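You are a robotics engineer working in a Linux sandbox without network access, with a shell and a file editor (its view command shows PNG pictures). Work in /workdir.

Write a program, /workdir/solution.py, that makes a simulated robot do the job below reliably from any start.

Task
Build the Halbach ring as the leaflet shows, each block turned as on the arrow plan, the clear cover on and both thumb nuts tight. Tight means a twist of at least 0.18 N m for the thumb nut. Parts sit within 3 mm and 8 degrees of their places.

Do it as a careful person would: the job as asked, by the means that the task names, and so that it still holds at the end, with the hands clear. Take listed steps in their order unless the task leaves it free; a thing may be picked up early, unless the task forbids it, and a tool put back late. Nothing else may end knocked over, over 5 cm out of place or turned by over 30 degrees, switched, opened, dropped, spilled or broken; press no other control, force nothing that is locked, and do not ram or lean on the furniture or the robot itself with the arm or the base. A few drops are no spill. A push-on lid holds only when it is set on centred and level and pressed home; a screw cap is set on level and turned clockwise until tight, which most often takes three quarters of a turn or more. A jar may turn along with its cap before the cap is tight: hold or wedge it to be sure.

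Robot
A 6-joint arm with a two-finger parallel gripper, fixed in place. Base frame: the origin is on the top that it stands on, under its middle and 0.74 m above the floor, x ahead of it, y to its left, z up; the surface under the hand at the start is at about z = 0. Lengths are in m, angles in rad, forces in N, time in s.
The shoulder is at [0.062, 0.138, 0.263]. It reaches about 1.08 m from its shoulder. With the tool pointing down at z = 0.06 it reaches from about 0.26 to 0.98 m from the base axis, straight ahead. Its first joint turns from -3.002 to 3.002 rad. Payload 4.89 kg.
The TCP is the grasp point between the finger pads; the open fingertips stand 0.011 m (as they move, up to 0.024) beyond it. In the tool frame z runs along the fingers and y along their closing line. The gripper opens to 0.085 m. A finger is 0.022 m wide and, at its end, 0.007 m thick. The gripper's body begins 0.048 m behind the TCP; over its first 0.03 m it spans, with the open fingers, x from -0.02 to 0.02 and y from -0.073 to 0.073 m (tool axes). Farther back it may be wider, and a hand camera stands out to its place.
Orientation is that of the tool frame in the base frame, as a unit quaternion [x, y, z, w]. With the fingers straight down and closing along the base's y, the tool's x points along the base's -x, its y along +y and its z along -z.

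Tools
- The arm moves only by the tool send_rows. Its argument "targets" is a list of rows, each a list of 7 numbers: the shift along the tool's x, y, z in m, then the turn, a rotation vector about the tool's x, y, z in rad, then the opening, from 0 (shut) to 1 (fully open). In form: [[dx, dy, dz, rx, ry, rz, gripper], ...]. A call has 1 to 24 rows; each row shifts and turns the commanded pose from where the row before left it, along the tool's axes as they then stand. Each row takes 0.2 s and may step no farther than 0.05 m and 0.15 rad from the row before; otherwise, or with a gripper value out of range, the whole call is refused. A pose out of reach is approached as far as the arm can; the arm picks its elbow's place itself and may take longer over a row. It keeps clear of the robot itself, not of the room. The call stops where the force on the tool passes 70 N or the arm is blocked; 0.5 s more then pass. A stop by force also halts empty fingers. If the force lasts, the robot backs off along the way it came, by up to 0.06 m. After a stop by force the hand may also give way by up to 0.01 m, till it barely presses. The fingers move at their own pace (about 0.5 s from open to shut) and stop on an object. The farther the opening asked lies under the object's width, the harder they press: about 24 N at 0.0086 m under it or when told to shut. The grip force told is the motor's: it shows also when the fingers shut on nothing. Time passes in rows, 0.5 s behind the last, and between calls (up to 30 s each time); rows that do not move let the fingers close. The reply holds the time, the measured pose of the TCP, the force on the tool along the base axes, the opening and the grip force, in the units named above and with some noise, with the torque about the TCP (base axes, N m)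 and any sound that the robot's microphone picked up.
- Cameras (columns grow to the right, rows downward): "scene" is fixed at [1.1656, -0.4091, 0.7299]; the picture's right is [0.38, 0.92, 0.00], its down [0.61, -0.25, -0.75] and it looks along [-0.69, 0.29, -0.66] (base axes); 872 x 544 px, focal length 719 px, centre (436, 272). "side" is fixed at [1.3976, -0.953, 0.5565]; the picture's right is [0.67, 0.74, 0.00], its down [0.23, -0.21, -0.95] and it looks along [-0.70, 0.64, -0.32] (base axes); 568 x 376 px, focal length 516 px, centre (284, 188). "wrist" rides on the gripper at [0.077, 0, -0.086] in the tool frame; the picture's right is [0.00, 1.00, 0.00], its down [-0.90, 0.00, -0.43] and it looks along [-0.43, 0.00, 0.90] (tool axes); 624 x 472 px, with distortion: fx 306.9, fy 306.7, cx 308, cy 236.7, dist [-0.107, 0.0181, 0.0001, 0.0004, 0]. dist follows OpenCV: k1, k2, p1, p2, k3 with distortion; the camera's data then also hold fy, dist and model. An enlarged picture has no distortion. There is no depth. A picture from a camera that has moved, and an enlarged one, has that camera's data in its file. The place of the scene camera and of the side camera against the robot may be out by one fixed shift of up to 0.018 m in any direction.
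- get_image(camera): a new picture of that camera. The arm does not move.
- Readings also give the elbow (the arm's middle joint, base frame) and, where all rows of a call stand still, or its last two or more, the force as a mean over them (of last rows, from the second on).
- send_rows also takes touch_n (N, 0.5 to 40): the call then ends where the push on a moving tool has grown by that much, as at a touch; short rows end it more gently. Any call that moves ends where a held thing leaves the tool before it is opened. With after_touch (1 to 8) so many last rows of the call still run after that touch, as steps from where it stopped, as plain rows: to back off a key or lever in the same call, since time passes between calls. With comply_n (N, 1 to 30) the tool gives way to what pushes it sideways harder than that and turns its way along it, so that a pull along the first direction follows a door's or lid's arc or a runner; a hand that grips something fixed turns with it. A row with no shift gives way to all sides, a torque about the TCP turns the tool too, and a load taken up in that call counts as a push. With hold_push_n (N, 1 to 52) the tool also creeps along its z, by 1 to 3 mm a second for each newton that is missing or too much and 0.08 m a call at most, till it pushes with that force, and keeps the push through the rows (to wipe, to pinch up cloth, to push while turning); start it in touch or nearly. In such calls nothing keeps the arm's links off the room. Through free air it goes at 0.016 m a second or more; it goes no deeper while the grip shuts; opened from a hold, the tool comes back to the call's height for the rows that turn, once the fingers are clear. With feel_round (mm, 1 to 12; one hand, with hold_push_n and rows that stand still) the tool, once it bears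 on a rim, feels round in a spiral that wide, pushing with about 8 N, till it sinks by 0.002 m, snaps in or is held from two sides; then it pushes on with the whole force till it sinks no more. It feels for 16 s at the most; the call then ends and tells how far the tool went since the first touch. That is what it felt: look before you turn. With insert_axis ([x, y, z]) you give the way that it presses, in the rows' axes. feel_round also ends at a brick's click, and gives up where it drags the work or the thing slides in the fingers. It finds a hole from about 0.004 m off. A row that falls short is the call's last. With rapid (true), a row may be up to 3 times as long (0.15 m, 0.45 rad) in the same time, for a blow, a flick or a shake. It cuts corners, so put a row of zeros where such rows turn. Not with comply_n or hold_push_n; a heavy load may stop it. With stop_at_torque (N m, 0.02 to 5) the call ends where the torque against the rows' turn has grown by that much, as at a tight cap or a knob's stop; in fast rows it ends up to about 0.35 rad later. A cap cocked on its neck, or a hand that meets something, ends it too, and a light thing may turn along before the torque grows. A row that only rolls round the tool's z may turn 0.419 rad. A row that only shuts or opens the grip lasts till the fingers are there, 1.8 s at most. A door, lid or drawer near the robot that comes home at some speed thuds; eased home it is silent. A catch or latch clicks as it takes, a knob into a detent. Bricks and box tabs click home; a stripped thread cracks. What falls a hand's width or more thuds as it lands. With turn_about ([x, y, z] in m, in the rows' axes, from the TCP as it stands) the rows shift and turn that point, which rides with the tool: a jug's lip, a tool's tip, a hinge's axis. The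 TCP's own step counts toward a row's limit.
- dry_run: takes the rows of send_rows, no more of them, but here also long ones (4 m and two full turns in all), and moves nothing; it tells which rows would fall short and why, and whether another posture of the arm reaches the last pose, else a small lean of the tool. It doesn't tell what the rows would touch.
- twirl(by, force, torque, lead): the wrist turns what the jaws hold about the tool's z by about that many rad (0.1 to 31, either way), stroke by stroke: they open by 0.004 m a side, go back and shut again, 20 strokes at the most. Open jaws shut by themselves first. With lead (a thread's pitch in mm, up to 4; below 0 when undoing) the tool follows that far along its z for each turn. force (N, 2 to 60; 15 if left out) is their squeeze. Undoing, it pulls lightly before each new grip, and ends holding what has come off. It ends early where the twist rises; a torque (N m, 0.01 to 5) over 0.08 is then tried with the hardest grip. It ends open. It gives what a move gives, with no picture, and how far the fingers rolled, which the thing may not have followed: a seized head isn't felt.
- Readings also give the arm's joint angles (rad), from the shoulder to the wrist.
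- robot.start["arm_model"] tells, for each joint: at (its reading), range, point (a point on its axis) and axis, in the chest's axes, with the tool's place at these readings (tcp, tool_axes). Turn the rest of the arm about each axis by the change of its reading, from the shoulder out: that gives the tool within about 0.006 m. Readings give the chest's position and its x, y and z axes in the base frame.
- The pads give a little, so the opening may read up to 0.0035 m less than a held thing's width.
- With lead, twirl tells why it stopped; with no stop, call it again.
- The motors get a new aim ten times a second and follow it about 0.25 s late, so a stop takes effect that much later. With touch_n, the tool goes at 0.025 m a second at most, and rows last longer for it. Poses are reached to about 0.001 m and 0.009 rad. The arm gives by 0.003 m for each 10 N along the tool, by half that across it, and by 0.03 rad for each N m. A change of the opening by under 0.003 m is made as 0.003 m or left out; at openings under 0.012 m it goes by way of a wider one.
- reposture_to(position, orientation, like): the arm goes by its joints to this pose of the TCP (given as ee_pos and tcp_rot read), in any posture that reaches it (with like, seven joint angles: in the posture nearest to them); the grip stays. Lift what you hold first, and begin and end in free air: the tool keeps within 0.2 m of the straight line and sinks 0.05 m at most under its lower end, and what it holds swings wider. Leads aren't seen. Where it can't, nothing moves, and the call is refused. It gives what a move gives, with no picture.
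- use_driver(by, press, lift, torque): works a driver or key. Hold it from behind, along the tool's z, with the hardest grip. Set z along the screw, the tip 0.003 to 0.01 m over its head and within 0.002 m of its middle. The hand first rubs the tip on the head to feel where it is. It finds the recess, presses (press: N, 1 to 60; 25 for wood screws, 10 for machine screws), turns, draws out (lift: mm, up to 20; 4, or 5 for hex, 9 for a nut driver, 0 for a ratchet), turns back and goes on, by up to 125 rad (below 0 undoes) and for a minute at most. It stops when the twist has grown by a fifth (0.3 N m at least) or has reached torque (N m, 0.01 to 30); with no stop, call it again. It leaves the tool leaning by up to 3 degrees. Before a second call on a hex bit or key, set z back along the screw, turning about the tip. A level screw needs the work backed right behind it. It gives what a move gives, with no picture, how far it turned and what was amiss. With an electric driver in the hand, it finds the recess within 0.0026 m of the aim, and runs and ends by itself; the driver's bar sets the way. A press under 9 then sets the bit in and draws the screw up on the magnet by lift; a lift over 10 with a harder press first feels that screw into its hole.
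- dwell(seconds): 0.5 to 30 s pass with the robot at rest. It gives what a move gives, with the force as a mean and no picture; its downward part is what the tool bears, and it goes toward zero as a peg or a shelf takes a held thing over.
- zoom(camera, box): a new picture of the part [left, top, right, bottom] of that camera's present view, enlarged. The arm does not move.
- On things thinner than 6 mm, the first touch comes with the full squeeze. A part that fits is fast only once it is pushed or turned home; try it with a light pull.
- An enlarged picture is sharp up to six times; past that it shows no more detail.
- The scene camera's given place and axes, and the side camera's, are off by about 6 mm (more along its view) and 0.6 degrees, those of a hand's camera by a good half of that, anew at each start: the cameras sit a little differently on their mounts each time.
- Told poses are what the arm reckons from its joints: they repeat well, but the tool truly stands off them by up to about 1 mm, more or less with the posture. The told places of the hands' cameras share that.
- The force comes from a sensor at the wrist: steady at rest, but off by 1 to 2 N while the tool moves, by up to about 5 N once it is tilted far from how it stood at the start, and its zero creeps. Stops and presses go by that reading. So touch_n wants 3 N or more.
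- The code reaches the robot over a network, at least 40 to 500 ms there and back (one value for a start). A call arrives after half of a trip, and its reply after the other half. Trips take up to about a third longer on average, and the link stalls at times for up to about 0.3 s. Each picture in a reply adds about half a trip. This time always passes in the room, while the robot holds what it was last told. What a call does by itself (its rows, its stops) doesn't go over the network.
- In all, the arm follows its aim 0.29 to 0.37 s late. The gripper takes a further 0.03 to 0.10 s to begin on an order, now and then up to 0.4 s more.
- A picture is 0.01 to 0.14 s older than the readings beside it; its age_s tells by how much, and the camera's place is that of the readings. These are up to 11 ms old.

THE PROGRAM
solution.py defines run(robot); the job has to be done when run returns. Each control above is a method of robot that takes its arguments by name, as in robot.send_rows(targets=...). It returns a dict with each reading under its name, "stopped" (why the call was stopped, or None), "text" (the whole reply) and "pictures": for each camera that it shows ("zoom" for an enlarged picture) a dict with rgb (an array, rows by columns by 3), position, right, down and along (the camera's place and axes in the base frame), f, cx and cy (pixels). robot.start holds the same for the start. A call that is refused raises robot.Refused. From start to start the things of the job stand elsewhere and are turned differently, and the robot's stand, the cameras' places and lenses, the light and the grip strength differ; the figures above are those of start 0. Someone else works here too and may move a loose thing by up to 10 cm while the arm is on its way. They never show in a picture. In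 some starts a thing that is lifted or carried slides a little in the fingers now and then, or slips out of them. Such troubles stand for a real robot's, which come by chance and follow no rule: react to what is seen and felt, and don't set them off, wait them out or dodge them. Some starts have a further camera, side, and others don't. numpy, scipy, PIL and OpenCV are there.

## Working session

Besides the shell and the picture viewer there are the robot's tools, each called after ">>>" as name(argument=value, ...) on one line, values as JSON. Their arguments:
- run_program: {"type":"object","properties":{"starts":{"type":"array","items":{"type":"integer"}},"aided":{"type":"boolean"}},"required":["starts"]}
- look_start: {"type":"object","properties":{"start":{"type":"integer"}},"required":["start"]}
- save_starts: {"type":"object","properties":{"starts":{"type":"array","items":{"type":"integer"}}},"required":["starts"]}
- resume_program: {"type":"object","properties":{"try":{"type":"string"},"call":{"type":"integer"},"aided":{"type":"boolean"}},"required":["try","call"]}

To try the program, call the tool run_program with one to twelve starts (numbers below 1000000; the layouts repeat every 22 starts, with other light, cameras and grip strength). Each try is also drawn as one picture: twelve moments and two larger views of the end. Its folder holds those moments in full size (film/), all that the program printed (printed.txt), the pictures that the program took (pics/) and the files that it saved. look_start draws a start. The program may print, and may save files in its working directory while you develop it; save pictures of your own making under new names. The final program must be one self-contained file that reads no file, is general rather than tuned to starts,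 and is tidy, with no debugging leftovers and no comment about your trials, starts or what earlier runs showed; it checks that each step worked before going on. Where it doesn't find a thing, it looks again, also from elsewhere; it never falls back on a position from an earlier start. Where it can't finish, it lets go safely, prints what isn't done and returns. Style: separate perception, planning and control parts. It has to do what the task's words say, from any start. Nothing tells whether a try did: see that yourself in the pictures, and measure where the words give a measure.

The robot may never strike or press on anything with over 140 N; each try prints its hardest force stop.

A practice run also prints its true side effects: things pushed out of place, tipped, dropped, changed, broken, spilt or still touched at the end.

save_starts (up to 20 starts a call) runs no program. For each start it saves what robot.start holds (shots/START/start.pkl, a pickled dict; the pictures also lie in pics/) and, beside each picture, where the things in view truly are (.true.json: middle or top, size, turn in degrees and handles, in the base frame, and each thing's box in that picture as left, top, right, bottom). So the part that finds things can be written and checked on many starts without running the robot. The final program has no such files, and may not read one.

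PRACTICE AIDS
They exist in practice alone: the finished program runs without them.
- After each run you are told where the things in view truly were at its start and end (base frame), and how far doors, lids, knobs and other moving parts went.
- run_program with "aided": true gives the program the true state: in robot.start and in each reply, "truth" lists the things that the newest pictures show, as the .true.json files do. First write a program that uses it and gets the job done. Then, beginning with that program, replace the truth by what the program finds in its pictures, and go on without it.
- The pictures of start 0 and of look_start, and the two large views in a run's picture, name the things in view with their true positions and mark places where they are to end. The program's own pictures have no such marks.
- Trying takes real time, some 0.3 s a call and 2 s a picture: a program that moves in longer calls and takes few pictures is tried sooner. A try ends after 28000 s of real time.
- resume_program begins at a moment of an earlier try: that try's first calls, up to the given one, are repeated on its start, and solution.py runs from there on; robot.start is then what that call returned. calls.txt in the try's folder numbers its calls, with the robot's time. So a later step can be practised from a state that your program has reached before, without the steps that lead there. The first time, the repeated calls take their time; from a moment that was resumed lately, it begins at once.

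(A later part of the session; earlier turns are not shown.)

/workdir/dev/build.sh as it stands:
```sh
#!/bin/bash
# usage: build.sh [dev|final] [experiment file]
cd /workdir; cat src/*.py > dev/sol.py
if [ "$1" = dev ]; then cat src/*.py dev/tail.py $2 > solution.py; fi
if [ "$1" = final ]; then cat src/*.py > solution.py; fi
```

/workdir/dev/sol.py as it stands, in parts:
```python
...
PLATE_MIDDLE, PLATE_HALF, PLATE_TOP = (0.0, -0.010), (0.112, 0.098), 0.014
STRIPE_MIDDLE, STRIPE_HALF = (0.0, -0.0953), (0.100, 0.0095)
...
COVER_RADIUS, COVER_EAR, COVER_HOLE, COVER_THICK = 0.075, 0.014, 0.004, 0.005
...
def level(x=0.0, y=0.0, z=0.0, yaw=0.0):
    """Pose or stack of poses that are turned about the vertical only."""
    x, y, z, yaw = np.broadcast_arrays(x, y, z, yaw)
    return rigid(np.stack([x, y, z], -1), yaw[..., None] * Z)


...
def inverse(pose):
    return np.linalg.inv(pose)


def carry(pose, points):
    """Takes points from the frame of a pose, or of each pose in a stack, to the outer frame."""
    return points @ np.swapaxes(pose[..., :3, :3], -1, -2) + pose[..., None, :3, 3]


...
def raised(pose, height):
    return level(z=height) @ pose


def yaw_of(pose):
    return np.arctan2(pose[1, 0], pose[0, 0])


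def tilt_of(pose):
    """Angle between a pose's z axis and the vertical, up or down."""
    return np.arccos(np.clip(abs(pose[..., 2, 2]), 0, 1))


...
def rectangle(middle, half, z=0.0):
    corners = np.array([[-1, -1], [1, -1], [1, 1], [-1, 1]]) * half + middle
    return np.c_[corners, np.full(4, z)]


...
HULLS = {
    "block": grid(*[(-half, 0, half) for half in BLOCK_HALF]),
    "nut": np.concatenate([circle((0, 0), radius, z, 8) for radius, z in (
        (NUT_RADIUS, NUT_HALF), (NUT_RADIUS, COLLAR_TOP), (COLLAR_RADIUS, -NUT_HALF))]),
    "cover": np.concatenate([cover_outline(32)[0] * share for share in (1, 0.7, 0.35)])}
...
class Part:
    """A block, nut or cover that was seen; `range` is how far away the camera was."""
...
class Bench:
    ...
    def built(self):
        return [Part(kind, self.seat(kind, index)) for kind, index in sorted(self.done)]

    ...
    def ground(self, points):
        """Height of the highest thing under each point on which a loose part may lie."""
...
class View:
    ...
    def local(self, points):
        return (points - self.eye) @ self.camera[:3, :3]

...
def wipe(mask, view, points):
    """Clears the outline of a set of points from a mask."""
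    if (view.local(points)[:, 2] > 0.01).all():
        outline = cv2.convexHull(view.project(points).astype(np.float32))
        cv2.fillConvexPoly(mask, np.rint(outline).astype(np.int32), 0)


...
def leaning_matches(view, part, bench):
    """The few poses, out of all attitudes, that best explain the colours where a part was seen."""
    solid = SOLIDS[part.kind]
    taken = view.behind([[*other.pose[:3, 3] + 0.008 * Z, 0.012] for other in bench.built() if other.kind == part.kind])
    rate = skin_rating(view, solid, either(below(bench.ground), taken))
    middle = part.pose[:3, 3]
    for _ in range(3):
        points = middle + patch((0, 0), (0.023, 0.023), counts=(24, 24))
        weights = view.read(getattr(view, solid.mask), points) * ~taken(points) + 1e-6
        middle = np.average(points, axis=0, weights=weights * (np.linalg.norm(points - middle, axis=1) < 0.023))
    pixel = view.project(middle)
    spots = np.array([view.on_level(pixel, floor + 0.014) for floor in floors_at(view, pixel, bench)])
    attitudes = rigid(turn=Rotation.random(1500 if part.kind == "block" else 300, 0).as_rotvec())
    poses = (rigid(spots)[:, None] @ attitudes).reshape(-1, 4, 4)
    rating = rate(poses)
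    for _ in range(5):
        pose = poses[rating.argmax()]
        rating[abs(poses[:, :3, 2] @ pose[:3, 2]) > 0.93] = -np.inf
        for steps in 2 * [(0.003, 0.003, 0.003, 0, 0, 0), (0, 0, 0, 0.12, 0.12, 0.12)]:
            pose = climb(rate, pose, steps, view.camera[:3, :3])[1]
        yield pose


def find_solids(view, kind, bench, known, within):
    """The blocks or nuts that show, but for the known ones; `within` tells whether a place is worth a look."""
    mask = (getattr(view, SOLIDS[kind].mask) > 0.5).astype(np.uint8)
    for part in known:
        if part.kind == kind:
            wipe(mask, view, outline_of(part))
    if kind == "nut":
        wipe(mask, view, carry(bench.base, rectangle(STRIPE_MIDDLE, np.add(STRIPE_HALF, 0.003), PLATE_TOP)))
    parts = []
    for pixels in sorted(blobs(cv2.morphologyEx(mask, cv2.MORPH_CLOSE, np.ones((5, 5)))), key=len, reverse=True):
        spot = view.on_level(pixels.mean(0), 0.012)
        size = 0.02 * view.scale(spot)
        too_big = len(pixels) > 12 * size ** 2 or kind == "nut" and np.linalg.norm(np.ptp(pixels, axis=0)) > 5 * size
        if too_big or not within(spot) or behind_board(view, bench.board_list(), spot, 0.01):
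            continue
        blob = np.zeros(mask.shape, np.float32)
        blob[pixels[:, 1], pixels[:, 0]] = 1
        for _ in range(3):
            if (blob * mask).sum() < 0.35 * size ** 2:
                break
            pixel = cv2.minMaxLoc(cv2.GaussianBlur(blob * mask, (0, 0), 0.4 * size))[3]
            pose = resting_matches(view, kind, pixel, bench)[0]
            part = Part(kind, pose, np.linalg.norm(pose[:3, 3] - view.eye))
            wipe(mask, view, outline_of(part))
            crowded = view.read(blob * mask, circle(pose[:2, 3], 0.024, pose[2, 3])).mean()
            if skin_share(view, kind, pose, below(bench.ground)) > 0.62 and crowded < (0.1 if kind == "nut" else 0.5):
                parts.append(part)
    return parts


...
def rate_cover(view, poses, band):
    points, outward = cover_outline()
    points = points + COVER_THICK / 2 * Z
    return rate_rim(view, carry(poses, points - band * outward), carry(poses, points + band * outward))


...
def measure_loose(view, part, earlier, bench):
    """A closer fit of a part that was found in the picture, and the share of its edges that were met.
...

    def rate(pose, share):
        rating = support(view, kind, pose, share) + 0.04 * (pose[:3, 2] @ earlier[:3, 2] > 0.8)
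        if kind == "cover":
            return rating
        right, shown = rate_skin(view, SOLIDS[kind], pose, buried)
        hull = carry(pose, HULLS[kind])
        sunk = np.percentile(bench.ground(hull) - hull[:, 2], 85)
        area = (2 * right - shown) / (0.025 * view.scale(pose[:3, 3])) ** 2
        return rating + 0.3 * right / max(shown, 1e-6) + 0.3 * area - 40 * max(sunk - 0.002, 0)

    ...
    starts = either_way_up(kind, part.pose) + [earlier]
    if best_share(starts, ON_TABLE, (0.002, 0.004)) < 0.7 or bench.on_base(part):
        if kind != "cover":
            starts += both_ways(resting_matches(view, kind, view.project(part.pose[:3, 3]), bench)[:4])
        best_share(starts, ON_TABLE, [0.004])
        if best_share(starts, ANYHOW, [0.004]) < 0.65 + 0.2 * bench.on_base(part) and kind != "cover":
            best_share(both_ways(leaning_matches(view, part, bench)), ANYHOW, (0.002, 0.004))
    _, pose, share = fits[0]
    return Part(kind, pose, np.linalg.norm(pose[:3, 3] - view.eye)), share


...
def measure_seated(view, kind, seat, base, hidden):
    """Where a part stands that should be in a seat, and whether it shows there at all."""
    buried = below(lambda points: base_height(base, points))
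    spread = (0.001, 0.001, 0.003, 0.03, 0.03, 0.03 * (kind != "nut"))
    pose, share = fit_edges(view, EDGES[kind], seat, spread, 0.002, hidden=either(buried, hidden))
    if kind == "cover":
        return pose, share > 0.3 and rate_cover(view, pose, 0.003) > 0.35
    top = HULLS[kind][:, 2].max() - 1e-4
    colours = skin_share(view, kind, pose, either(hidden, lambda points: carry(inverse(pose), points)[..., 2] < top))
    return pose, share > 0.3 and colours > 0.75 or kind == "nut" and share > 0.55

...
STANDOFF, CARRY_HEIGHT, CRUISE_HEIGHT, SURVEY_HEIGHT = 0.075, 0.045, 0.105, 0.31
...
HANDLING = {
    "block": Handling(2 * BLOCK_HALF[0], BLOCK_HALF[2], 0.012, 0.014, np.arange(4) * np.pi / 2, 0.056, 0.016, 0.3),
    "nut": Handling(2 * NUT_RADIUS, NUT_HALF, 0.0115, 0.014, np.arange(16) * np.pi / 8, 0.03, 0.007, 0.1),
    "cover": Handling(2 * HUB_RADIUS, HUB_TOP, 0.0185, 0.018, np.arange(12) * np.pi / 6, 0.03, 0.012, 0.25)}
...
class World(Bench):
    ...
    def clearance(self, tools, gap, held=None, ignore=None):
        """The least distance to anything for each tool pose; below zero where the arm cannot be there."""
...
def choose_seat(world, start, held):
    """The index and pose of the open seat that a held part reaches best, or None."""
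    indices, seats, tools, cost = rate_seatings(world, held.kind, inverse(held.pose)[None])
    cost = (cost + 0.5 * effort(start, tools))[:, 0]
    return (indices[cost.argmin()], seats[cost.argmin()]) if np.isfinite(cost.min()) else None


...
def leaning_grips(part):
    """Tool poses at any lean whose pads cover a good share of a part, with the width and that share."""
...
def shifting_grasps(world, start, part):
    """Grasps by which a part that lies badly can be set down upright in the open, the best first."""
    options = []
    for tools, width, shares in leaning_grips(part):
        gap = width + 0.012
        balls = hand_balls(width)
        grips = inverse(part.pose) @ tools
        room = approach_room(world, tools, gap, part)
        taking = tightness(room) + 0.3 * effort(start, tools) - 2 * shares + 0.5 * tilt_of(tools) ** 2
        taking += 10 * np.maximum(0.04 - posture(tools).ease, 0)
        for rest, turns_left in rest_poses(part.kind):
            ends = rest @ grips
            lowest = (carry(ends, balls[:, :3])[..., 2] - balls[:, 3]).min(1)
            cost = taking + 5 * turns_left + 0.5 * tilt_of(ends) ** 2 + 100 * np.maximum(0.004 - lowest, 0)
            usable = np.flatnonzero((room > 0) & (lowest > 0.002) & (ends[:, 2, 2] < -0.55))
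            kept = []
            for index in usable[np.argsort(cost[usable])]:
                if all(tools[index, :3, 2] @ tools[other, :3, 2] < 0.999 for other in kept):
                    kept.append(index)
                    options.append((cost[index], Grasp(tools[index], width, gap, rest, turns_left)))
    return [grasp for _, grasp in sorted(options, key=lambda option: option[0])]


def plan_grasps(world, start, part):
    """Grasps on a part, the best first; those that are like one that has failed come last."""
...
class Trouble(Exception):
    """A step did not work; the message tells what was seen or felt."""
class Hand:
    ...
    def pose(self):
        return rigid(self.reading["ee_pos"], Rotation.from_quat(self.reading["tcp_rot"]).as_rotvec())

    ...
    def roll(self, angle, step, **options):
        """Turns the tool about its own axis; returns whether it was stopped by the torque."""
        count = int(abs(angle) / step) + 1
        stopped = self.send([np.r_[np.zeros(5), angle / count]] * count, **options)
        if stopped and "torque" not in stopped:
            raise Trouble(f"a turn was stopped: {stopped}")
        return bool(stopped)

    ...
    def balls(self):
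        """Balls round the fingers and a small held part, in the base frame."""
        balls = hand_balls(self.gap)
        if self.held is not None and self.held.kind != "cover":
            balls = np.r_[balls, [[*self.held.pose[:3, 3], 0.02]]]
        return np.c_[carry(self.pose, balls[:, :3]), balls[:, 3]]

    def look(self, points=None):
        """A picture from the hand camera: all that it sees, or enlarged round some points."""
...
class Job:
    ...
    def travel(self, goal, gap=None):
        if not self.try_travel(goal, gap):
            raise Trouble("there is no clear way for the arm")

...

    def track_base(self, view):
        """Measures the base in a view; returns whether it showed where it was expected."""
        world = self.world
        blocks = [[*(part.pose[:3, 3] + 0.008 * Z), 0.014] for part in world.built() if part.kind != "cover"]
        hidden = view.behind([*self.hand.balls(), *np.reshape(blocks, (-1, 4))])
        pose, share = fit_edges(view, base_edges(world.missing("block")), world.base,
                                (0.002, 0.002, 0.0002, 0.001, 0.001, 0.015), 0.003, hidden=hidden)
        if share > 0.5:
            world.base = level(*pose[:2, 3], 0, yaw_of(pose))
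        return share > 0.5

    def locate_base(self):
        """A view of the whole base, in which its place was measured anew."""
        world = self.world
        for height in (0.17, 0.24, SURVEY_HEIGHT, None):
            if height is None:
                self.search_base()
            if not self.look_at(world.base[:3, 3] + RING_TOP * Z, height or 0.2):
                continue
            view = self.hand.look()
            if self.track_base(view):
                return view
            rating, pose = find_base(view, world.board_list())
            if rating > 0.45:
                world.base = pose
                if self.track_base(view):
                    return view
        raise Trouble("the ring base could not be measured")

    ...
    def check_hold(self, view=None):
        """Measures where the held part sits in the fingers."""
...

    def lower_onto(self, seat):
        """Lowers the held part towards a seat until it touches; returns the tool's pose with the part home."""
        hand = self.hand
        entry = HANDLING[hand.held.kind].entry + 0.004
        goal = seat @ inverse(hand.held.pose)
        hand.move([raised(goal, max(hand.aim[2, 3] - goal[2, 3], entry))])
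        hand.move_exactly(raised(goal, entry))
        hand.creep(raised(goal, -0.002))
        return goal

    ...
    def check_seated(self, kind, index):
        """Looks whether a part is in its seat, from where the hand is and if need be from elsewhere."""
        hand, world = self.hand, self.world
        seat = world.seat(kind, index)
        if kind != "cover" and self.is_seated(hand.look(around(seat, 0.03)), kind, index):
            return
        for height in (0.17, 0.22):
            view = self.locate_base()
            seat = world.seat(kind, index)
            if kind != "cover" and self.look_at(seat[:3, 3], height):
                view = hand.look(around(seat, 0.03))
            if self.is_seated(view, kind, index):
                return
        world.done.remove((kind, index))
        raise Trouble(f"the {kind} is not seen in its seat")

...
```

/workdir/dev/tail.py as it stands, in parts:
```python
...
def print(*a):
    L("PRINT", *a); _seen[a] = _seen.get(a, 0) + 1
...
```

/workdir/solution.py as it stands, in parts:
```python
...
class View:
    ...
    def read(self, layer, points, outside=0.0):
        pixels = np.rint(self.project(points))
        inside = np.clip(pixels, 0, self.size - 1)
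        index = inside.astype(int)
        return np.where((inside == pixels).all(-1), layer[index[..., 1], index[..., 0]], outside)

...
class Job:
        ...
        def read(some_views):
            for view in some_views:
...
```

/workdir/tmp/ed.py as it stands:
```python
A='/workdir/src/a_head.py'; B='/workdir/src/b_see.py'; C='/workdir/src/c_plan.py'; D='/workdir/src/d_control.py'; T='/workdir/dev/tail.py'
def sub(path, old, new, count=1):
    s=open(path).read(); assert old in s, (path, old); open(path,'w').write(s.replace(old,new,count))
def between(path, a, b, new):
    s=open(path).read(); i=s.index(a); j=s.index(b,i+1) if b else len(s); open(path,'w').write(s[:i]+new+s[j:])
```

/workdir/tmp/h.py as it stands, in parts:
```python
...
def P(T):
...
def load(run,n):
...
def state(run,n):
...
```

View /workdir/tmp/o1.png

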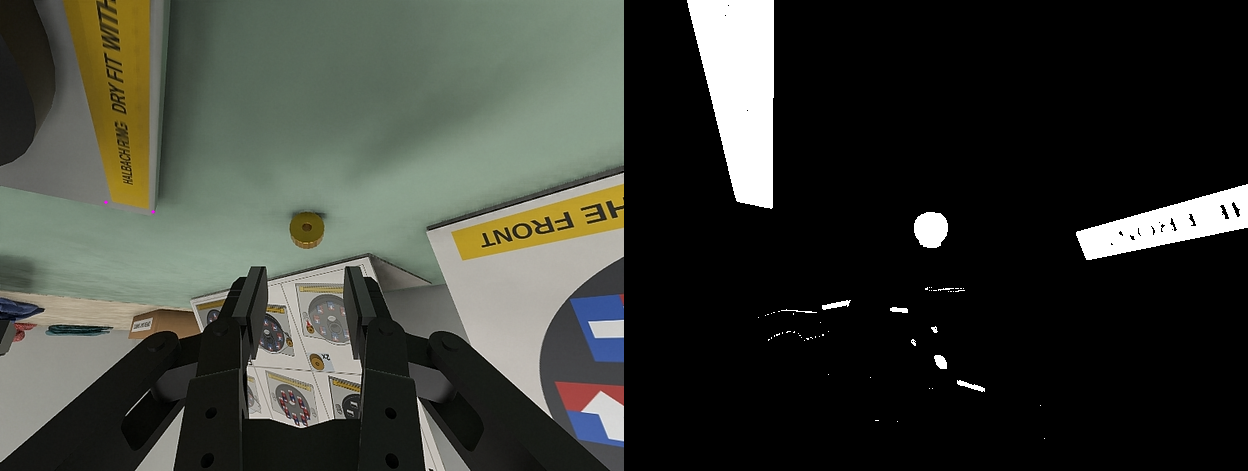

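```bash
cd /workdir; cat > tmp/e17.py <<'EOF'
from ed import *
sub(B, '''    if (view.local(points)[:, 2] > 0.01).all():
        outline''', '''    points = points[view.local(points)[:, 2] > 0.01]
    if len(points) > 2:
        outline''')
sub(B, '''        wipe(mask, view, carry(bench.base, rectangle(STRIPE_MIDDLE, np.add(STRIPE_HALF, 0.003), PLATE_TOP)))
''', '''        corners = rectangle(STRIPE_MIDDLE, np.add(STRIPE_HALF, 0.003), PLATE_TOP)
        wipe(mask, view, carry(bench.base, np.concatenate(np.linspace(corners, np.roll(corners, 1, 0), 20))))
''')
sub(B, '''    def rate(pose, share):
        rating = support''', '''    def sunk(pose):
        hull = carry(pose, HULLS[kind])
        return 0.0 if kind == "cover" else np.percentile(bench.ground(hull) - hull[:, 2], 85)

    def rate(pose, share):
        rating = support''')
sub(B, '''        hull = carry(pose, HULLS[kind])
        sunk = np.percentile(bench.ground(hull) - hull[:, 2], 85)
        area''', '''        area''')
sub(B, '''40 * max(sunk - 0.002, 0)''', '''40 * max(sunk(pose) - 0.002, 0)''')
sub(B, '''    return Part(kind, pose, np.linalg.norm(pose[:3, 3] - view.eye)), share
''', '''    return Part(kind, pose, np.linalg.norm(pose[:3, 3] - view.eye)), share * (sunk(pose) < 0.008)
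''')
sub(B, '''        return pose, share > 0.3 and rate_cover(view, pose, 0.003) > 0.35''',
       '''        return pose, share > 0.3 and rate_cover(view, pose, 0.003) > 0.35 or share > 0.52''')
sub(D, '''    def track_base(self, view):''', '''    def track_base(self, view, least_share=0.5):''')
sub(D, '''        if share > 0.5:
            world.base = level(*pose[:2, 3], 0, yaw_of(pose))
        return share > 0.5
''', '''        if share > least_share:
            world.base = level(*pose[:2, 3], 0, yaw_of(pose))
        return share > least_share
''')
sub(D, '''    def locate_base(self):''', '''    def locate_base(self, first_height=0.17):''')
sub(D, '''        for height in (0.17, 0.24, SURVEY_HEIGHT, None):''', '''        for height in (first_height, 0.24, SURVEY_HEIGHT, None):''')
sub(D, '''            view = self.locate_base()
            seat = world.seat(kind, index)
''', '''            view = self.locate_base(height)
            seat = world.seat(kind, index)
''')
between(D, '''        for _ in range(3):
            choice = choose_seat''', '''    def lower_onto''', '''        for just_located in (False, True):
            choice = choose_seat(world, hand.aim, hand.held)
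            if choice is None:
                raise Trouble(f"no seat can be reached with the {kind} as it is held")
            index, seat = choice
            on_base = inverse(world.base) @ seat
            self.travel(raised(seat, HANDLING[kind].hover) @ inverse(hand.held.pose))
            view = hand.look()
            if self.track_base(view, 0.33 if just_located else 0.5) or just_located:
                break
            self.locate_base()
        if not self.check_hold(view if kind == "cover" else None):
            raise Trouble(f"the {kind} could not be made out in the fingers")
        seat = world.base @ on_base
        goal = seat @ inverse(hand.held.pose)
        if tilt_of(goal) > HANDLING[kind].lean or world.clearance(raised(goal, 0.004), hand.held_width) < 0:
            raise Trouble(f"the {kind} has slid too far in the fingers")
        return index, seat

''')
sub(C, '''    options = []
    for tools, width, shares in leaning_grips(part):''', '''    options = []
    floor = COVER_THICK + 0.002 if part.kind == "cover" else 0.0
    for tools, width, shares in leaning_grips(part):''')
sub(C, '''- balls[:, 3]).min(1)
            cost = taking''', '''- balls[:, 3]).min(1) - floor
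            cost = taking''')
EOF
cd tmp && python e17.py && cd .. && dev/build.sh dev && cd tmp && cat > v4.py <<'EOF'
from h import *
v=load('032_start71',362); w,h=state('032_start71',361)
print([P(p.pose) for p in find_solids(v,'nut',w,w.built(),lambda p: np.linalg.norm(p[...,:2]-w.base[:2,3],axis=-1)<.7)])
w,h=state('032_start71',443); p=[q for q in w.loose if abs(q.pose[0,3]-.512)<.01][0]
m,s=measure_loose(load('032_start71',445),p,p.pose,w); print(P(m.pose),s)
w,h=state('032_start80',196); p=[q for q in w.loose if q.kind=='cover'][0]
for g in list(plan_grasps(w,h['aim'],p))[:6]: print(P(g.tool), g.rest is None)
for run in sorted(glob.glob('/workdir/runs/0[23][0-9]_start*')):
    name=run.split('/')[-1]
    if int(name[:3]) not in (27,29,32): continue
    l=[x for x in open(run+'/log.txt') if 'choose_grasp' in x and ' cover[' in x]
    if l and 'SHIFT' in l[0]:
        n=int(l[0].split()[0]); w,h=state(name,n-1); p=[q for q in w.loose if q.kind=='cover'][0]
        gs=list(plan_grasps(w,h['aim'],p)); print(name,len(gs),P(gs[0].tool) if gs else None, l[0].split('->')[1][:45])
EOF
python v4.py
```

```text
['[449.4 -363.9 8.0 y0.0 t0.0]']
[506.4 -228.8 9.3 y-102.1 t24.7] 0.0
[222.2 -223.1 33.1 y116.2 t169.7] False
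[223.3 -226.9 32.1 y176.2 t159.4] False
[223.5 -226.5 32.1 y146.2 t159.4] False
[227.2 -229.0 33.1 y146.2 t169.7] False
[223.8 -226.3 32.1 y116.2 t159.4] False
[224.2 -226.2 32.1 y86.2 t159.4] False
027_start52 20 [287.1 -151.6 31.7 y-9.3 t159.4]  (grasp[291.0 -152.2 28.7 y-9.3 t159.4]SHIFT[
027_start54 20 [241.1 -212.7 31.7 y176.8 t159.4]  (grasp[245.1 -212.9 28.7 y176.8 t159.4]SHIFT
027_start55 20 [329.1 -32.4 31.7 y31.7 t159.4]  (grasp[332.5 -30.3 28.7 y31.7 t159.4]SHIFT[0
029_start58 20 [220.8 -222.5 32.7 y115.4 t169.7]  (grasp[225.9 -226.7 28.7 y175.4 t159.4]SHIFT
029_start60 20 [329.4 -52.7 32.7 y162.7 t169.7]  (grasp[335.9 -51.8 28.7 y-137.3 t159.4]SHIFT
032_start74 20 [285.7 -150.4 31.7 y171.4 t159.4]  (grasp[289.7 -151.0 28.7 y171.4 t159.4]SHIFT
032_start76 20 [238.5 -213.1 32.7 y120.0 t169.7]  (grasp[238.5 -213.1 29.7 y120.0 t169.7]SHIFT
032_start77 20 [331.1 -34.8 31.7 y32.3 t159.4]  (grasp[334.5 -32.6 28.7 y32.3 t159.4]SHIFT[0
032_start80 20 [220.9 -222.3 32.7 y116.0 t169.7]  (grasp[226.0 -226.5 28.7 y176.0 t159.4]SHIFT
032_start82 20 [329.5 -53.7 32.7 y164.3 t169.7]  (grasp[336.8 -54.1 28.7 y-165.7 t159.4]SHIFT
```

>>> run_program(starts=[75,80,84,85,88,89,90,91,92,93,94,95], aided=true)

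```text
start 75: the program ran to its end; ended at 618 s after 403 calls; force stops 0; side effects: none; picture: runs/033_start75/film.png
truly, at the start (base frame, m): ring base middle [0.488, 0.092, 0.029], turned -136.0 degrees; arrow block middle [0.671, 0.144, 0.016], turned -86.0 degrees; arrow block middle [0.632, 0.255, 0.016], turned 104.0 degrees; arrow block middle [0.672, 0.291, 0.016], turned 102.0 degrees; arrow block middle [0.714, 0.268, 0.016], turned -70.0 degrees; arrow block middle [0.466, 0.283, 0.016], turned 86.0 degrees; arrow block middle [0.537, 0.254, 0.016], turned -19.0 degrees; arrow block middle [0.416, 0.229, 0.016], turned 106.0 degrees; arrow block middle [0.578, 0.399, 0.016], turned -124.0 degrees; clear cover middle [0.344, -0.085, 0.014], turned -44.0 degrees; thumb nut middle [0.174, -0.139, 0.008], turned 176.0 degrees; thumb nut middle [0.253, -0.163, 0.008], turned 129.0 degrees; leaflet middle [0.506, -0.268, 0.133], turned -135.0 degrees; arrow plan middle [0.85, 0.074, 0.133], turned -137.0 degrees
truly, at the end (base frame, m): ring base middle [0.487, 0.093, 0.029], turned -136.0 degrees; arrow block middle [0.533, 0.044, 0.03], turned -137.0 degrees; arrow block middle [0.496, 0.141, 0.03], turned 134.0 degrees; arrow block middle [0.535, 0.123, 0.03], turned 44.0 degrees; arrow block middle [0.456, 0.125, 0.03], turned -136.0 degrees; arrow block middle [0.439, 0.087, 0.03], turned -47.0 degrees; arrow block middle [0.55, 0.084, 0.03], turned -46.0 degrees; arrow block middle [0.493, 0.029, 0.03], turned 134.0 degrees; arrow block middle [0.454, 0.047, 0.03], turned 44.0 degrees; clear cover middle [0.494, 0.085, 0.06], turned 43.0 degrees; thumb nut middle [0.426, 0.02, 0.059], turned -53.0 degrees; thumb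 nut middle [0.562, 0.15, 0.059], turned -150.0 degrees; leaflet middle [0.506, -0.268, 0.133], turned -135.0 degrees
1x the block has slid too far in the fingers. | 1x The ring is built and both nuts are tight.
JUDGE blocks ok 8/8 worst [1.9 1. ] cover [0.8] nuts [(0.6, 0.059), (1.2, 0.059)]

start 80: the program ran to its end; ended at 571 s after 374 calls; force stops 0; side effects: none; picture: runs/033_start80/film.png
truly, at the start (base frame, m): ring base middle [0.497, -0.334, 0.029], turned 1.0 degrees; arrow block middle [0.682, -0.316, 0.016], turned 119.0 degrees; arrow block middle [0.666, -0.242, 0.016], turned -143.0 degrees; arrow block middle [0.792, -0.058, 0.016], turned 98.0 degrees; arrow block middle [0.468, -0.165, 0.016], turned -177.0 degrees; arrow block middle [0.91, -0.16, 0.016], turned -75.0 degrees; arrow block middle [0.772, -0.274, 0.016], turned 176.0 degrees; arrow block middle [0.34, -0.243, 0.016], turned -62.0 degrees; arrow block middle [0.82, -0.299, 0.016], turned 89.0 degrees; clear cover middle [0.224, -0.228, 0.014], turned -94.0 degrees; thumb nut middle [0.065, -0.299, 0.008], turned 125.0 degrees; thumb nut middle [0.446, -0.117, 0.008], turned -148.0 degrees; leaflet middle [0.269, -0.57, 0.133], turned 179.0 degrees
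truly, at the end (base frame, m): ring base middle [0.497, -0.334, 0.029], turned 1.0 degrees; arrow block middle [0.456, -0.286, 0.03], turned 91.0 degrees; arrow block middle [0.536, -0.284, 0.03], turned -88.0 degrees; arrow block middle [0.495, -0.268, 0.03], turned 1.0 degrees; arrow block middle [0.553, -0.323, 0.03], turned -179.0 degrees; arrow block middle [0.441, -0.326, 0.03], turned -178.0 degrees; arrow block middle [0.537, -0.363, 0.03], turned 91.0 degrees; arrow block middle [0.458, -0.364, 0.03], turned -89.0 degrees; arrow block middle [0.499, -0.38, 0.03], turned 2.0 degrees; clear cover middle [0.497, -0.324, 0.06], turned 1.0 degrees; thumb nut middle [0.403, -0.326, 0.059], turned -125.0 degrees; thumb nut middle [0.591, -0.322, 0.059], turned -120.0 degrees; leaflet middle [0.269, -0.57, 0.133], turned 179.0 degrees; arrow plan middle [0.677, -0.561, 0.133], turned -179.0 degrees
1x The ring is built and both nuts are tight.
JUDGE blocks ok 8/8 worst [1.2 1. ] cover [0.2] nuts [(0.4, 0.059), (0.4, 0.059)]

start 84: the program ran to its end; ended at 743 s after 474 calls; force stops 0; side effects: none; picture: runs/033_start84/film.png
truly, at the start (base frame, m): ring base middle [0.426, -0.318, 0.029], turned -86.0 degrees; arrow block middle [0.708, -0.172, 0.016], turned 15.0 degrees; arrow block middle [0.864, -0.319, 0.016], turned -160.0 degrees; arrow block middle [0.62, -0.236, 0.016], turned -111.0 degrees; arrow block middle [0.678, -0.104, 0.016], turned -81.0 degrees; arrow block middle [0.795, -0.41, 0.016], turned 52.0 degrees; arrow block middle [0.693, -0.358, 0.016], turned 67.0 degrees; arrow block middle [0.658, -0.297, 0.016], turned -39.0 degrees; arrow block middle [0.59, -0.304, 0.016], turned -116.0 degrees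; clear cover middle [0.194, -0.338, 0.014], turned -92.0 degrees; thumb nut middle [0.082, -0.25, 0.008], turned 16.0 degrees; thumb nut middle [0.356, -0.081, 0.008], turned -78.0 degrees; leaflet middle [0.264, -0.571, 0.133], turned -178.0 degrees
truly, at the end (base frame, m): ring base middle [0.425, -0.317, 0.029], turned -86.0 degrees; arrow block middle [0.398, -0.359, 0.03], turned 4.0 degrees; arrow block middle [0.477, -0.354, 0.03], turned -176.0 degrees; arrow block middle [0.393, -0.28, 0.03], turned -176.0 degrees; arrow block middle [0.379, -0.321, 0.03], turned -86.0 degrees; arrow block middle [0.431, -0.26, 0.03], turned 93.0 degrees; arrow block middle [0.438, -0.372, 0.03], turned 94.0 degrees; arrow block middle [0.472, -0.274, 0.03], turned 4.0 degrees; arrow block middle [0.491, -0.314, 0.03], turned -87.0 degrees; clear cover middle [0.435, -0.317, 0.06], turned -86.0 degrees; thumb nut middle [0.441, -0.41, 0.059], turned 13.0 degrees; thumb nut middle [0.429, -0.223, 0.059], turned -51.0 degrees; leaflet middle [0.264, -0.571, 0.133], turned -178.0 degrees; arrow plan middle [0.663, -0.553, 0.133], turned 179.0 degrees
1x the block has slid too far in the fingers. | 1x the fingers closed to 0.010 m, which is not the block's width. | 1x the nut slipped out of the fingers. | 1x The ring is built and both nuts are tight.
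JUDGE blocks ok 8/8 worst [1.6 1. ] cover [0.7] nuts [(0.5, 0.059), (0.7, 0.059)]

start 85: the program ran to its end; ended at 675 s after 406 calls; force stops 0; side effects: none; picture: runs/033_start85/film.png
truly, at the start (base frame, m): ring base middle [0.445, 0.057, 0.029], turned -135.0 degrees; arrow block middle [0.671, 0.127, 0.016], turned -79.0 degrees; arrow block middle [0.426, 0.248, 0.016], turned -76.0 degrees; arrow block middle [0.693, 0.249, 0.016], turned 119.0 degrees; arrow block middle [0.59, 0.005, 0.016], turned 76.0 degrees; arrow block middle [0.493, 0.366, 0.016], turned -88.0 degrees; arrow block middle [0.591, 0.335, 0.016], turned -84.0 degrees; arrow block middle [0.554, -0.068, 0.016], turned -131.0 degrees; arrow block middle [0.598, 0.175, 0.016], turned 54.0 degrees; clear cover middle [0.289, -0.176, 0.014], turned -38.0 degrees; thumb nut middle [0.299, 0.16, 0.008], turned 170.0 degrees; thumb nut middle [0.251, 0.085, 0.008], turned 125.0 degrees; leaflet middle [0.519, -0.281, 0.133], turned -136.0 degrees
truly, at the end (base frame, m): ring base middle [0.445, 0.057, 0.029], turned -135.0 degrees; arrow block middle [0.508, 0.05, 0.03], turned -45.0 degrees; arrow block middle [0.413, 0.09, 0.03], turned -135.0 degrees; arrow block middle [0.452, 0.106, 0.03], turned 135.0 degrees; arrow block middle [0.412, 0.01, 0.03], turned 45.0 degrees; arrow block middle [0.452, -0.006, 0.03], turned 135.0 degrees; arrow block middle [0.396, 0.051, 0.03], turned -45.0 degrees; arrow block middle [0.491, 0.01, 0.03], turned -135.0 degrees; arrow block middle [0.492, 0.089, 0.03], turned 45.0 degrees; clear cover middle [0.452, 0.052, 0.06], turned 45.0 degrees; thumb nut middle [0.386, -0.016, 0.059], turned 129.0 degrees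; thumb nut middle [0.519, 0.117, 0.059], turned 158.0 degrees; arrow plan middle [0.822, 0.057, 0.133], turned -138.0 degrees; leaflet middle [0.519, -0.281, 0.133], turned -136.0 degrees
1x the block slipped out of the fingers. | 1x the cover slipped out of the fingers. | 1x The ring is built and both nuts are tight.
JUDGE blocks ok 8/8 worst [1.1 0. ] cover [2.1] nuts [(0.7, 0.059), (0.8, 0.059)]

start 88: the program ran to its end; ended at 687 s after 492 calls; force stops 0; side effects: none; picture: runs/033_start88/film.png
truly, at the start (base frame, m): ring base middle [0.508, -0.068, 0.029], turned -2.0 degrees; arrow block middle [0.268, -0.042, 0.016], turned 6.0 degrees; arrow block middle [0.343, -0.048, 0.016], turned 134.0 degrees; arrow block middle [0.587, -0.218, 0.016], turned 119.0 degrees; arrow block middle [0.153, -0.291, 0.016], turned 95.0 degrees; arrow block middle [0.208, -0.176, 0.016], turned -148.0 degrees; arrow block middle [0.357, -0.246, 0.016], turned 81.0 degrees; arrow block middle [0.334, 0.022, 0.016], turned -94.0 degrees; arrow block middle [0.359, -0.127, 0.016], turned 66.0 degrees; clear cover middle [0.73, -0.045, 0.014], turned 90.0 degrees; thumb nut middle [0.844, -0.018, 0.008], turned 150.0 degrees; thumb nut middle [0.595, -0.277, 0.008], turned -162.0 degrees; arrow plan middle [0.277, 0.2, 0.133], turned 0.0 degrees; leaflet middle [0.684, 0.199, 0.133], turned -5.0 degrees
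truly, at the end (base frame, m): ring base middle [0.508, -0.068, 0.029], turned -2.0 degrees; arrow block middle [0.564, -0.06, 0.03], turned 178.0 degrees; arrow block middle [0.47, -0.017, 0.03], turned 88.0 degrees; arrow block middle [0.546, -0.099, 0.03], turned 88.0 degrees; arrow block middle [0.452, -0.056, 0.03], turned 178.0 degrees; arrow block middle [0.467, -0.096, 0.03], turned -92.0 degrees; arrow block middle [0.51, -0.002, 0.03], turned -2.0 degrees; arrow block middle [0.549, -0.019, 0.03], turned -92.0 degrees; arrow block middle [0.506, -0.114, 0.03], turned -2.0 degrees; clear cover middle [0.508, -0.058, 0.06], turned -2.0 degrees; thumb nut middle [0.602, -0.061, 0.059], turned -37.0 degrees; thumb nut middle [0.414, -0.054, 0.059], turned 20.0 degrees; leaflet middle [0.684, 0.199, 0.133], turned -5.0 degrees; arrow plan middle [0.277, 0.2, 0.133], turned 0.0 degrees
1x the block has slid too far in the fingers. | 1x the block slipped out of the fingers. | 1x the nut slipped out of the fingers. | 1x The ring is built and both nuts are tight.
JUDGE blocks ok 8/8 worst [0.9 0. ] cover [0.3] nuts [(0.4, 0.059), (0.8, 0.059)]

start 89: the program ran to its end; ended at 675 s after 384 calls; force stops 0; side effects: none; picture: runs/033_start89/film.png
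truly, at the start (base frame, m): ring base middle [0.202, 0.404, 0.029], turned 77.0 degrees; arrow block middle [0.345, 0.642, 0.016], turned 85.0 degrees; arrow block middle [0.251, 0.719, 0.016], turned 19.0 degrees; arrow block middle [0.201, 0.605, 0.016], turned -77.0 degrees; arrow block middle [0.367, 0.346, 0.016], turned 108.0 degrees; arrow block middle [0.316, 0.563, 0.016], turned -174.0 degrees; arrow block middle [0.272, 0.617, 0.016], turned -9.0 degrees; arrow block middle [-0.008, 0.527, 0.016], turned 101.0 degrees; arrow block middle [0.429, 0.36, 0.016], turned 6.0 degrees; clear cover middle [0.343, 0.094, 0.014], turned 81.0 degrees; thumb nut middle [0.223, 0.131, 0.008], turned -171.0 degrees; thumb nut middle [0.209, -0.109, 0.008], turned 143.0 degrees
truly, at the end (base frame, m): ring base middle [0.201, 0.403, 0.029], turned 77.0 degrees; arrow block middle [0.247, 0.392, 0.03], turned 77.0 degrees; arrow block middle [0.179, 0.351, 0.03], turned -103.0 degrees; arrow block middle [0.205, 0.46, 0.03], turned -103.0 degrees; arrow block middle [0.24, 0.434, 0.03], turned 167.0 degrees; arrow block middle [0.144, 0.376, 0.03], turned 166.0 degrees; arrow block middle [0.137, 0.418, 0.03], turned 77.0 degrees; arrow block middle [0.163, 0.453, 0.03], turned -13.0 degrees; arrow block middle [0.222, 0.358, 0.03], turned -13.0 degrees; clear cover middle [0.192, 0.404, 0.06], turned 77.0 degrees; thumb nut middle [0.17, 0.314, 0.059], turned 8.0 degrees; thumb nut middle [0.213, 0.497, 0.059], turned -93.0 degrees; arrow plan middle [0.535, 0.587, 0.133], turned -79.0 degrees
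1x The ring is built and both nuts are tight.
JUDGE blocks ok 8/8 worst [1.6 1. ] cover [1.5] nuts [(0.4, 0.059), (0.6, 0.059)]

start 90: the program ran to its end; ended at 662 s after 414 calls; force stops 0; side effects: none; picture: runs/033_start90/film.png
truly, at the start (base frame, m): ring base middle [0.27, -0.504, 0.029], turned -90.0 degrees; arrow block middle [-0.001, -0.368, 0.016], turned -85.0 degrees; arrow block middle [0.18, -0.126, 0.016], turned 51.0 degrees; arrow block middle [0.232, -0.263, 0.016], turned 136.0 degrees; arrow block middle [0.346, -0.311, 0.016], turned -17.0 degrees; arrow block middle [0.076, -0.468, 0.016], turned 164.0 degrees; arrow block middle [0.366, -0.246, 0.016], turned 61.0 degrees; arrow block middle [0.081, -0.29, 0.016], turned 76.0 degrees; arrow block middle [0.233, -0.191, 0.016], turned 170.0 degrees; clear cover middle [0.209, -0.779, 0.014], turned 3.0 degrees; thumb nut middle [0.115, -0.658, 0.008], turned 124.0 degrees; thumb nut middle [0.085, -0.516, 0.008], turned -86.0 degrees; arrow plan middle [0.504, -0.231, 0.133], turned -90.0 degrees
truly, at the end (base frame, m): ring base middle [0.27, -0.504, 0.029], turned -90.0 degrees; arrow block middle [0.224, -0.504, 0.03], turned -90.0 degrees; arrow block middle [0.28, -0.56, 0.03], turned 91.0 degrees; arrow block middle [0.24, -0.543, 0.03], turned 1.0 degrees; arrow block middle [0.319, -0.464, 0.03], turned 0.0 degrees; arrow block middle [0.24, -0.464, 0.03], turned -180.0 degrees; arrow block middle [0.28, -0.448, 0.03], turned 90.0 degrees; arrow block middle [0.319, -0.544, 0.03], turned -180.0 degrees; arrow block middle [0.335, -0.504, 0.03], turned -90.0 degrees; clear cover middle [0.28, -0.504, 0.06], turned 90.0 degrees; thumb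 nut middle [0.28, -0.598, 0.059], turned 128.0 degrees; thumb nut middle [0.28, -0.41, 0.059], turned -60.0 degrees; leaflet middle [0.503, -0.69, 0.133], turned -92.0 degrees
1x The ring is built and both nuts are tight.
JUDGE blocks ok 8/8 worst [1. 1.] cover [0.0] nuts [(0.0, 0.059), (0.0, 0.059)]

start 91: the program ran to its end; ended at 542 s after 393 calls; force stops 0; side effects: none; picture: runs/033_start91/film.png
truly, at the start (base frame, m): ring base middle [0.436, 0.228, 0.029], turned 117.0 degrees; arrow block middle [0.707, 0.205, 0.016], turned -26.0 degrees; arrow block middle [0.581, 0.319, 0.016], turned -23.0 degrees; arrow block middle [0.672, 0.282, 0.016], turned -15.0 degrees; arrow block middle [0.537, 0.539, 0.016], turned -97.0 degrees; arrow block middle [0.71, 0.348, 0.016], turned 119.0 degrees; arrow block middle [0.613, 0.054, 0.016], turned 99.0 degrees; arrow block middle [0.758, 0.188, 0.016], turned 95.0 degrees; arrow block middle [0.789, 0.42, 0.016], turned -124.0 degrees; clear cover middle [0.337, -0.078, 0.014], turned -45.0 degrees; thumb nut middle [0.29, -0.212, 0.008], turned 109.0 degrees; thumb nut middle [0.237, 0.086, 0.008], turned 89.0 degrees
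truly, at the end (base frame, m): ring base middle [0.435, 0.228, 0.029], turned 117.0 degrees; arrow block middle [0.48, 0.206, 0.03], turned 27.0 degrees; arrow block middle [0.452, 0.173, 0.03], turned -63.0 degrees; arrow block middle [0.401, 0.273, 0.03], turned -63.0 degrees; arrow block middle [0.409, 0.17, 0.03], turned -153.0 degrees; arrow block middle [0.377, 0.199, 0.03], turned 117.0 degrees; arrow block middle [0.476, 0.249, 0.03], turned 117.0 degrees; arrow block middle [0.373, 0.242, 0.03], turned 27.0 degrees; arrow block middle [0.444, 0.277, 0.03], turned -153.0 degrees; clear cover middle [0.426, 0.224, 0.06], turned -63.0 degrees; thumb nut middle [0.384, 0.308, 0.059], turned 5.0 degrees; thumb nut middle [0.469, 0.14, 0.059], turned 171.0 degrees; arrow plan middle [0.831, 0.068, 0.133], turned -139.0 degrees; leaflet middle [0.55, -0.244, 0.133], turned -133.0 degrees
1x the nut slipped out of the fingers. | 1x The ring is built and both nuts are tight.
JUDGE blocks ok 8/8 worst [1.3 0. ] cover [0.5] nuts [(1.0, 0.059), (0.4, 0.059)]

start 92: the program ran to its end; ended at 544 s after 434 calls; force stops 0; side effects: none; picture: runs/033_start92/film.png
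truly, at the start (base frame, m): ring base middle [0.511, 0.13, 0.029], turned -141.0 degrees; arrow block middle [0.692, 0.321, 0.016], turned -151.0 degrees; arrow block middle [0.628, 0.336, 0.016], turned 166.0 degrees; arrow block middle [0.459, 0.316, 0.016], turned 93.0 degrees; arrow block middle [0.679, 0.26, 0.016], turned -171.0 degrees; arrow block middle [0.473, 0.395, 0.016], turned -127.0 degrees; arrow block middle [0.757, 0.368, 0.016], turned 163.0 degrees; arrow block middle [0.403, 0.013, 0.016], turned -177.0 degrees; arrow block middle [0.718, 0.409, 0.016], turned 103.0 degrees; clear cover middle [0.349, -0.093, 0.014], turned -43.0 degrees; thumb nut middle [0.211, -0.135, 0.008], turned -92.0 degrees; thumb nut middle [0.337, 0.187, 0.008], turned 31.0 degrees; arrow plan middle [0.872, 0.119, 0.133], turned -155.0 degrees
truly, at the end (base frame, m): ring base middle [0.511, 0.13, 0.029], turned -141.0 degrees; arrow block middle [0.461, 0.127, 0.03], turned -51.0 degrees; arrow block middle [0.511, 0.067, 0.03], turned 129.0 degrees; arrow block middle [0.523, 0.177, 0.03], turned 129.0 degrees; arrow block middle [0.482, 0.165, 0.03], turned -141.0 degrees; arrow block middle [0.553, 0.078, 0.03], turned -141.0 degrees; arrow block middle [0.474, 0.086, 0.03], turned 39.0 degrees; arrow block middle [0.573, 0.116, 0.03], turned -51.0 degrees; arrow block middle [0.561, 0.157, 0.03], turned 39.0 degrees; clear cover middle [0.517, 0.122, 0.06], turned 39.0 degrees; thumb nut middle [0.59, 0.181, 0.059], turned -15.0 degrees; thumb nut middle [0.444, 0.063, 0.059], turned 8.0 degrees; arrow plan middle [0.872, 0.119, 0.133], turned -155.0 degrees
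2x the block slipped out of the fingers. | 1x the fingers closed to 0.033 m, which is not the cover's width. | 1x The ring is built and both nuts are tight.
JUDGE blocks ok 8/8 worst [1.2 0. ] cover [0.4] nuts [(0.5, 0.059), (0.3, 0.059)]

start 93: the program ran to its end; ended at 449 s after 349 calls; force stops 0; side effects: none; picture: runs/033_start93/film.png
truly, at the start (base frame, m): ring base middle [0.477, -0.149, 0.029], turned 15.0 degrees; arrow block middle [0.671, -0.292, 0.016], turned -180.0 degrees; arrow block middle [0.741, -0.142, 0.016], turned -108.0 degrees; arrow block middle [0.68, -0.159, 0.016], turned 39.0 degrees; arrow block middle [0.431, -0.382, 0.016], turned -58.0 degrees; arrow block middle [0.64, -0.36, 0.016], turned 133.0 degrees; arrow block middle [0.482, -0.308, 0.016], turned -37.0 degrees; arrow block middle [0.693, -0.217, 0.016], turned -1.0 degrees; arrow block middle [0.848, -0.375, 0.016], turned -94.0 degrees; clear cover middle [0.183, -0.299, 0.014], turned -86.0 degrees; thumb nut middle [0.264, -0.115, 0.008], turned 145.0 degrees; thumb nut middle [0.331, -0.332, 0.008], turned 27.0 degrees; arrow plan middle [0.658, -0.535, 0.133], turned -179.0 degrees
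truly, at the end (base frame, m): ring base middle [0.477, -0.149, 0.029], turned 15.0 degrees; arrow block middle [0.523, -0.167, 0.03], turned 104.0 degrees; arrow block middle [0.426, -0.112, 0.03], turned 105.0 degrees; arrow block middle [0.489, -0.193, 0.03], turned 15.0 degrees; arrow block middle [0.446, -0.188, 0.03], turned -75.0 degrees; arrow block middle [0.528, -0.124, 0.03], turned -165.0 degrees; arrow block middle [0.46, -0.085, 0.03], turned 16.0 degrees; arrow block middle [0.501, -0.091, 0.03], turned -75.0 degrees; arrow block middle [0.42, -0.153, 0.03], turned -165.0 degrees; clear cover middle [0.474, -0.139, 0.06], turned 15.0 degrees; thumb nut middle [0.383, -0.164, 0.059], turned -104.0 degrees; thumb nut middle [0.565, -0.115, 0.059], turned 113.0 degrees; leaflet middle [0.221, -0.555, 0.133], turned 177.0 degrees
1x The ring is built and both nuts are tight.
JUDGE blocks ok 8/8 worst [1.4 1. ] cover [0.5] nuts [(0.7, 0.059), (0.2, 0.059)]

start 94: the program ran to its end; ended at 535 s after 353 calls; force stops 0; side effects: none; picture: runs/033_start94/film.png
truly, at the start (base frame, m): ring base middle [0.457, -0.291, 0.029], turned 82.0 degrees; arrow block middle [0.615, -0.315, 0.016], turned -96.0 degrees; arrow block middle [0.681, -0.191, 0.016], turned -78.0 degrees; arrow block middle [0.751, -0.222, 0.016], turned 156.0 degrees; arrow block middle [0.82, -0.382, 0.016], turned -96.0 degrees; arrow block middle [0.448, -0.105, 0.016], turned -171.0 degrees; arrow block middle [0.661, -0.357, 0.016], turned -71.0 degrees; arrow block middle [0.607, -0.15, 0.016], turned -77.0 degrees; arrow block middle [0.625, -0.071, 0.016], turned -53.0 degrees; clear cover middle [0.217, -0.256, 0.014], turned -92.0 degrees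; thumb nut middle [0.394, -0.076, 0.008], turned -161.0 degrees; thumb nut middle [0.08, -0.398, 0.008], turned 128.0 degrees
truly, at the end (base frame, m): ring base middle [0.457, -0.291, 0.029], turned 82.0 degrees; arrow block middle [0.455, -0.234, 0.03], turned -98.0 degrees; arrow block middle [0.439, -0.345, 0.03], turned -98.0 degrees; arrow block middle [0.502, -0.297, 0.03], turned 82.0 degrees; arrow block middle [0.413, -0.245, 0.03], turned -8.0 degrees; arrow block middle [0.402, -0.323, 0.03], turned 172.0 degrees; arrow block middle [0.491, -0.256, 0.03], turned 172.0 degrees; arrow block middle [0.481, -0.333, 0.03], turned -8.0 degrees; arrow block middle [0.391, -0.281, 0.03], turned 82.0 degrees; clear cover middle [0.447, -0.289, 0.06], turned -98.0 degrees; thumb nut middle [0.46, -0.196, 0.059], turned -147.0 degrees; thumb nut middle [0.434, -0.382, 0.059], turned -150.0 degrees; leaflet middle [0.244, -0.547, 0.133], turned 179.0 degrees; arrow plan middle [0.736, -0.539, 0.133], turned -177.0 degrees
1x The ring is built and both nuts are tight.
JUDGE blocks ok 8/8 worst [1.3 0. ] cover [0.6] nuts [(0.6, 0.059), (0.7, 0.059)]

start 95: the program ran to its end; ended at 718 s after 487 calls; force stops 0; side effects: none; picture: runs/033_start95/film.png
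truly, at the start (base frame, m): ring base middle [0.488, -0.204, 0.029], turned -174.0 degrees; arrow block middle [0.751, -0.162, 0.016], turned -25.0 degrees; arrow block middle [0.899, -0.068, 0.016], turned -20.0 degrees; arrow block middle [0.734, -0.241, 0.016], turned 132.0 degrees; arrow block middle [0.732, -0.011, 0.016], turned 117.0 degrees; arrow block middle [0.665, -0.33, 0.016], turned 82.0 degrees; arrow block middle [0.69, -0.282, 0.016], turned -53.0 degrees; arrow block middle [0.803, -0.087, 0.016], turned -166.0 degrees; arrow block middle [0.644, -0.22, 0.016], turned 102.0 degrees; clear cover middle [0.27, -0.255, 0.014], turned -90.0 degrees; thumb nut middle [0.134, -0.231, 0.008], turned 25.0 degrees; thumb nut middle [0.103, -0.302, 0.008], turned 172.0 degrees; leaflet middle [0.301, -0.504, 0.133], turned 177.0 degrees
truly, at the end (base frame, m): ring base middle [0.488, -0.203, 0.029], turned -175.0 degrees; arrow block middle [0.445, -0.177, 0.03], turned -84.0 degrees; arrow block middle [0.544, -0.207, 0.03], turned 5.0 degrees; arrow block middle [0.432, -0.217, 0.03], turned 5.0 degrees; arrow block middle [0.483, -0.157, 0.03], turned -175.0 degrees; arrow block middle [0.524, -0.17, 0.03], turned 95.0 degrees; arrow block middle [0.531, -0.248, 0.03], turned -85.0 degrees; arrow block middle [0.494, -0.268, 0.03], turned -174.0 degrees; arrow block middle [0.453, -0.256, 0.03], turned 95.0 degrees; clear cover middle [0.489, -0.212, 0.06], turned 5.0 degrees; thumb nut middle [0.582, -0.204, 0.059], turned 134.0 degrees; thumb nut middle [0.395, -0.221, 0.059], turned 142.0 degrees; leaflet middle [0.301, -0.504, 0.133], turned 177.0 degrees
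1x the fingers closed to 0.008 m, which is not the block's width. | 1x the block slipped out of the fingers. | 2x the nut slipped out of the fingers. | 1x The ring is built and both nuts are tight.
JUDGE blocks ok 8/8 worst [1.4 1. ] cover [1.0] nuts [(0.9, 0.059), (0.3, 0.059)]
```

```bash
cd /workdir; rm -rf tmp/src_033; cp -r src tmp/src_033; dev/build.sh final; python -c "import ast;ast.parse(open('solution.py').read())"; awk 'length>120' solution.py | wc -l; grep -n -i "truth\|open(\|pickle\|debug\|start [0-9]" solution.py; md5sum solution.py
```

```text
0
2267f781e788e6447f582c83f9e5a5ab  solution.py
```

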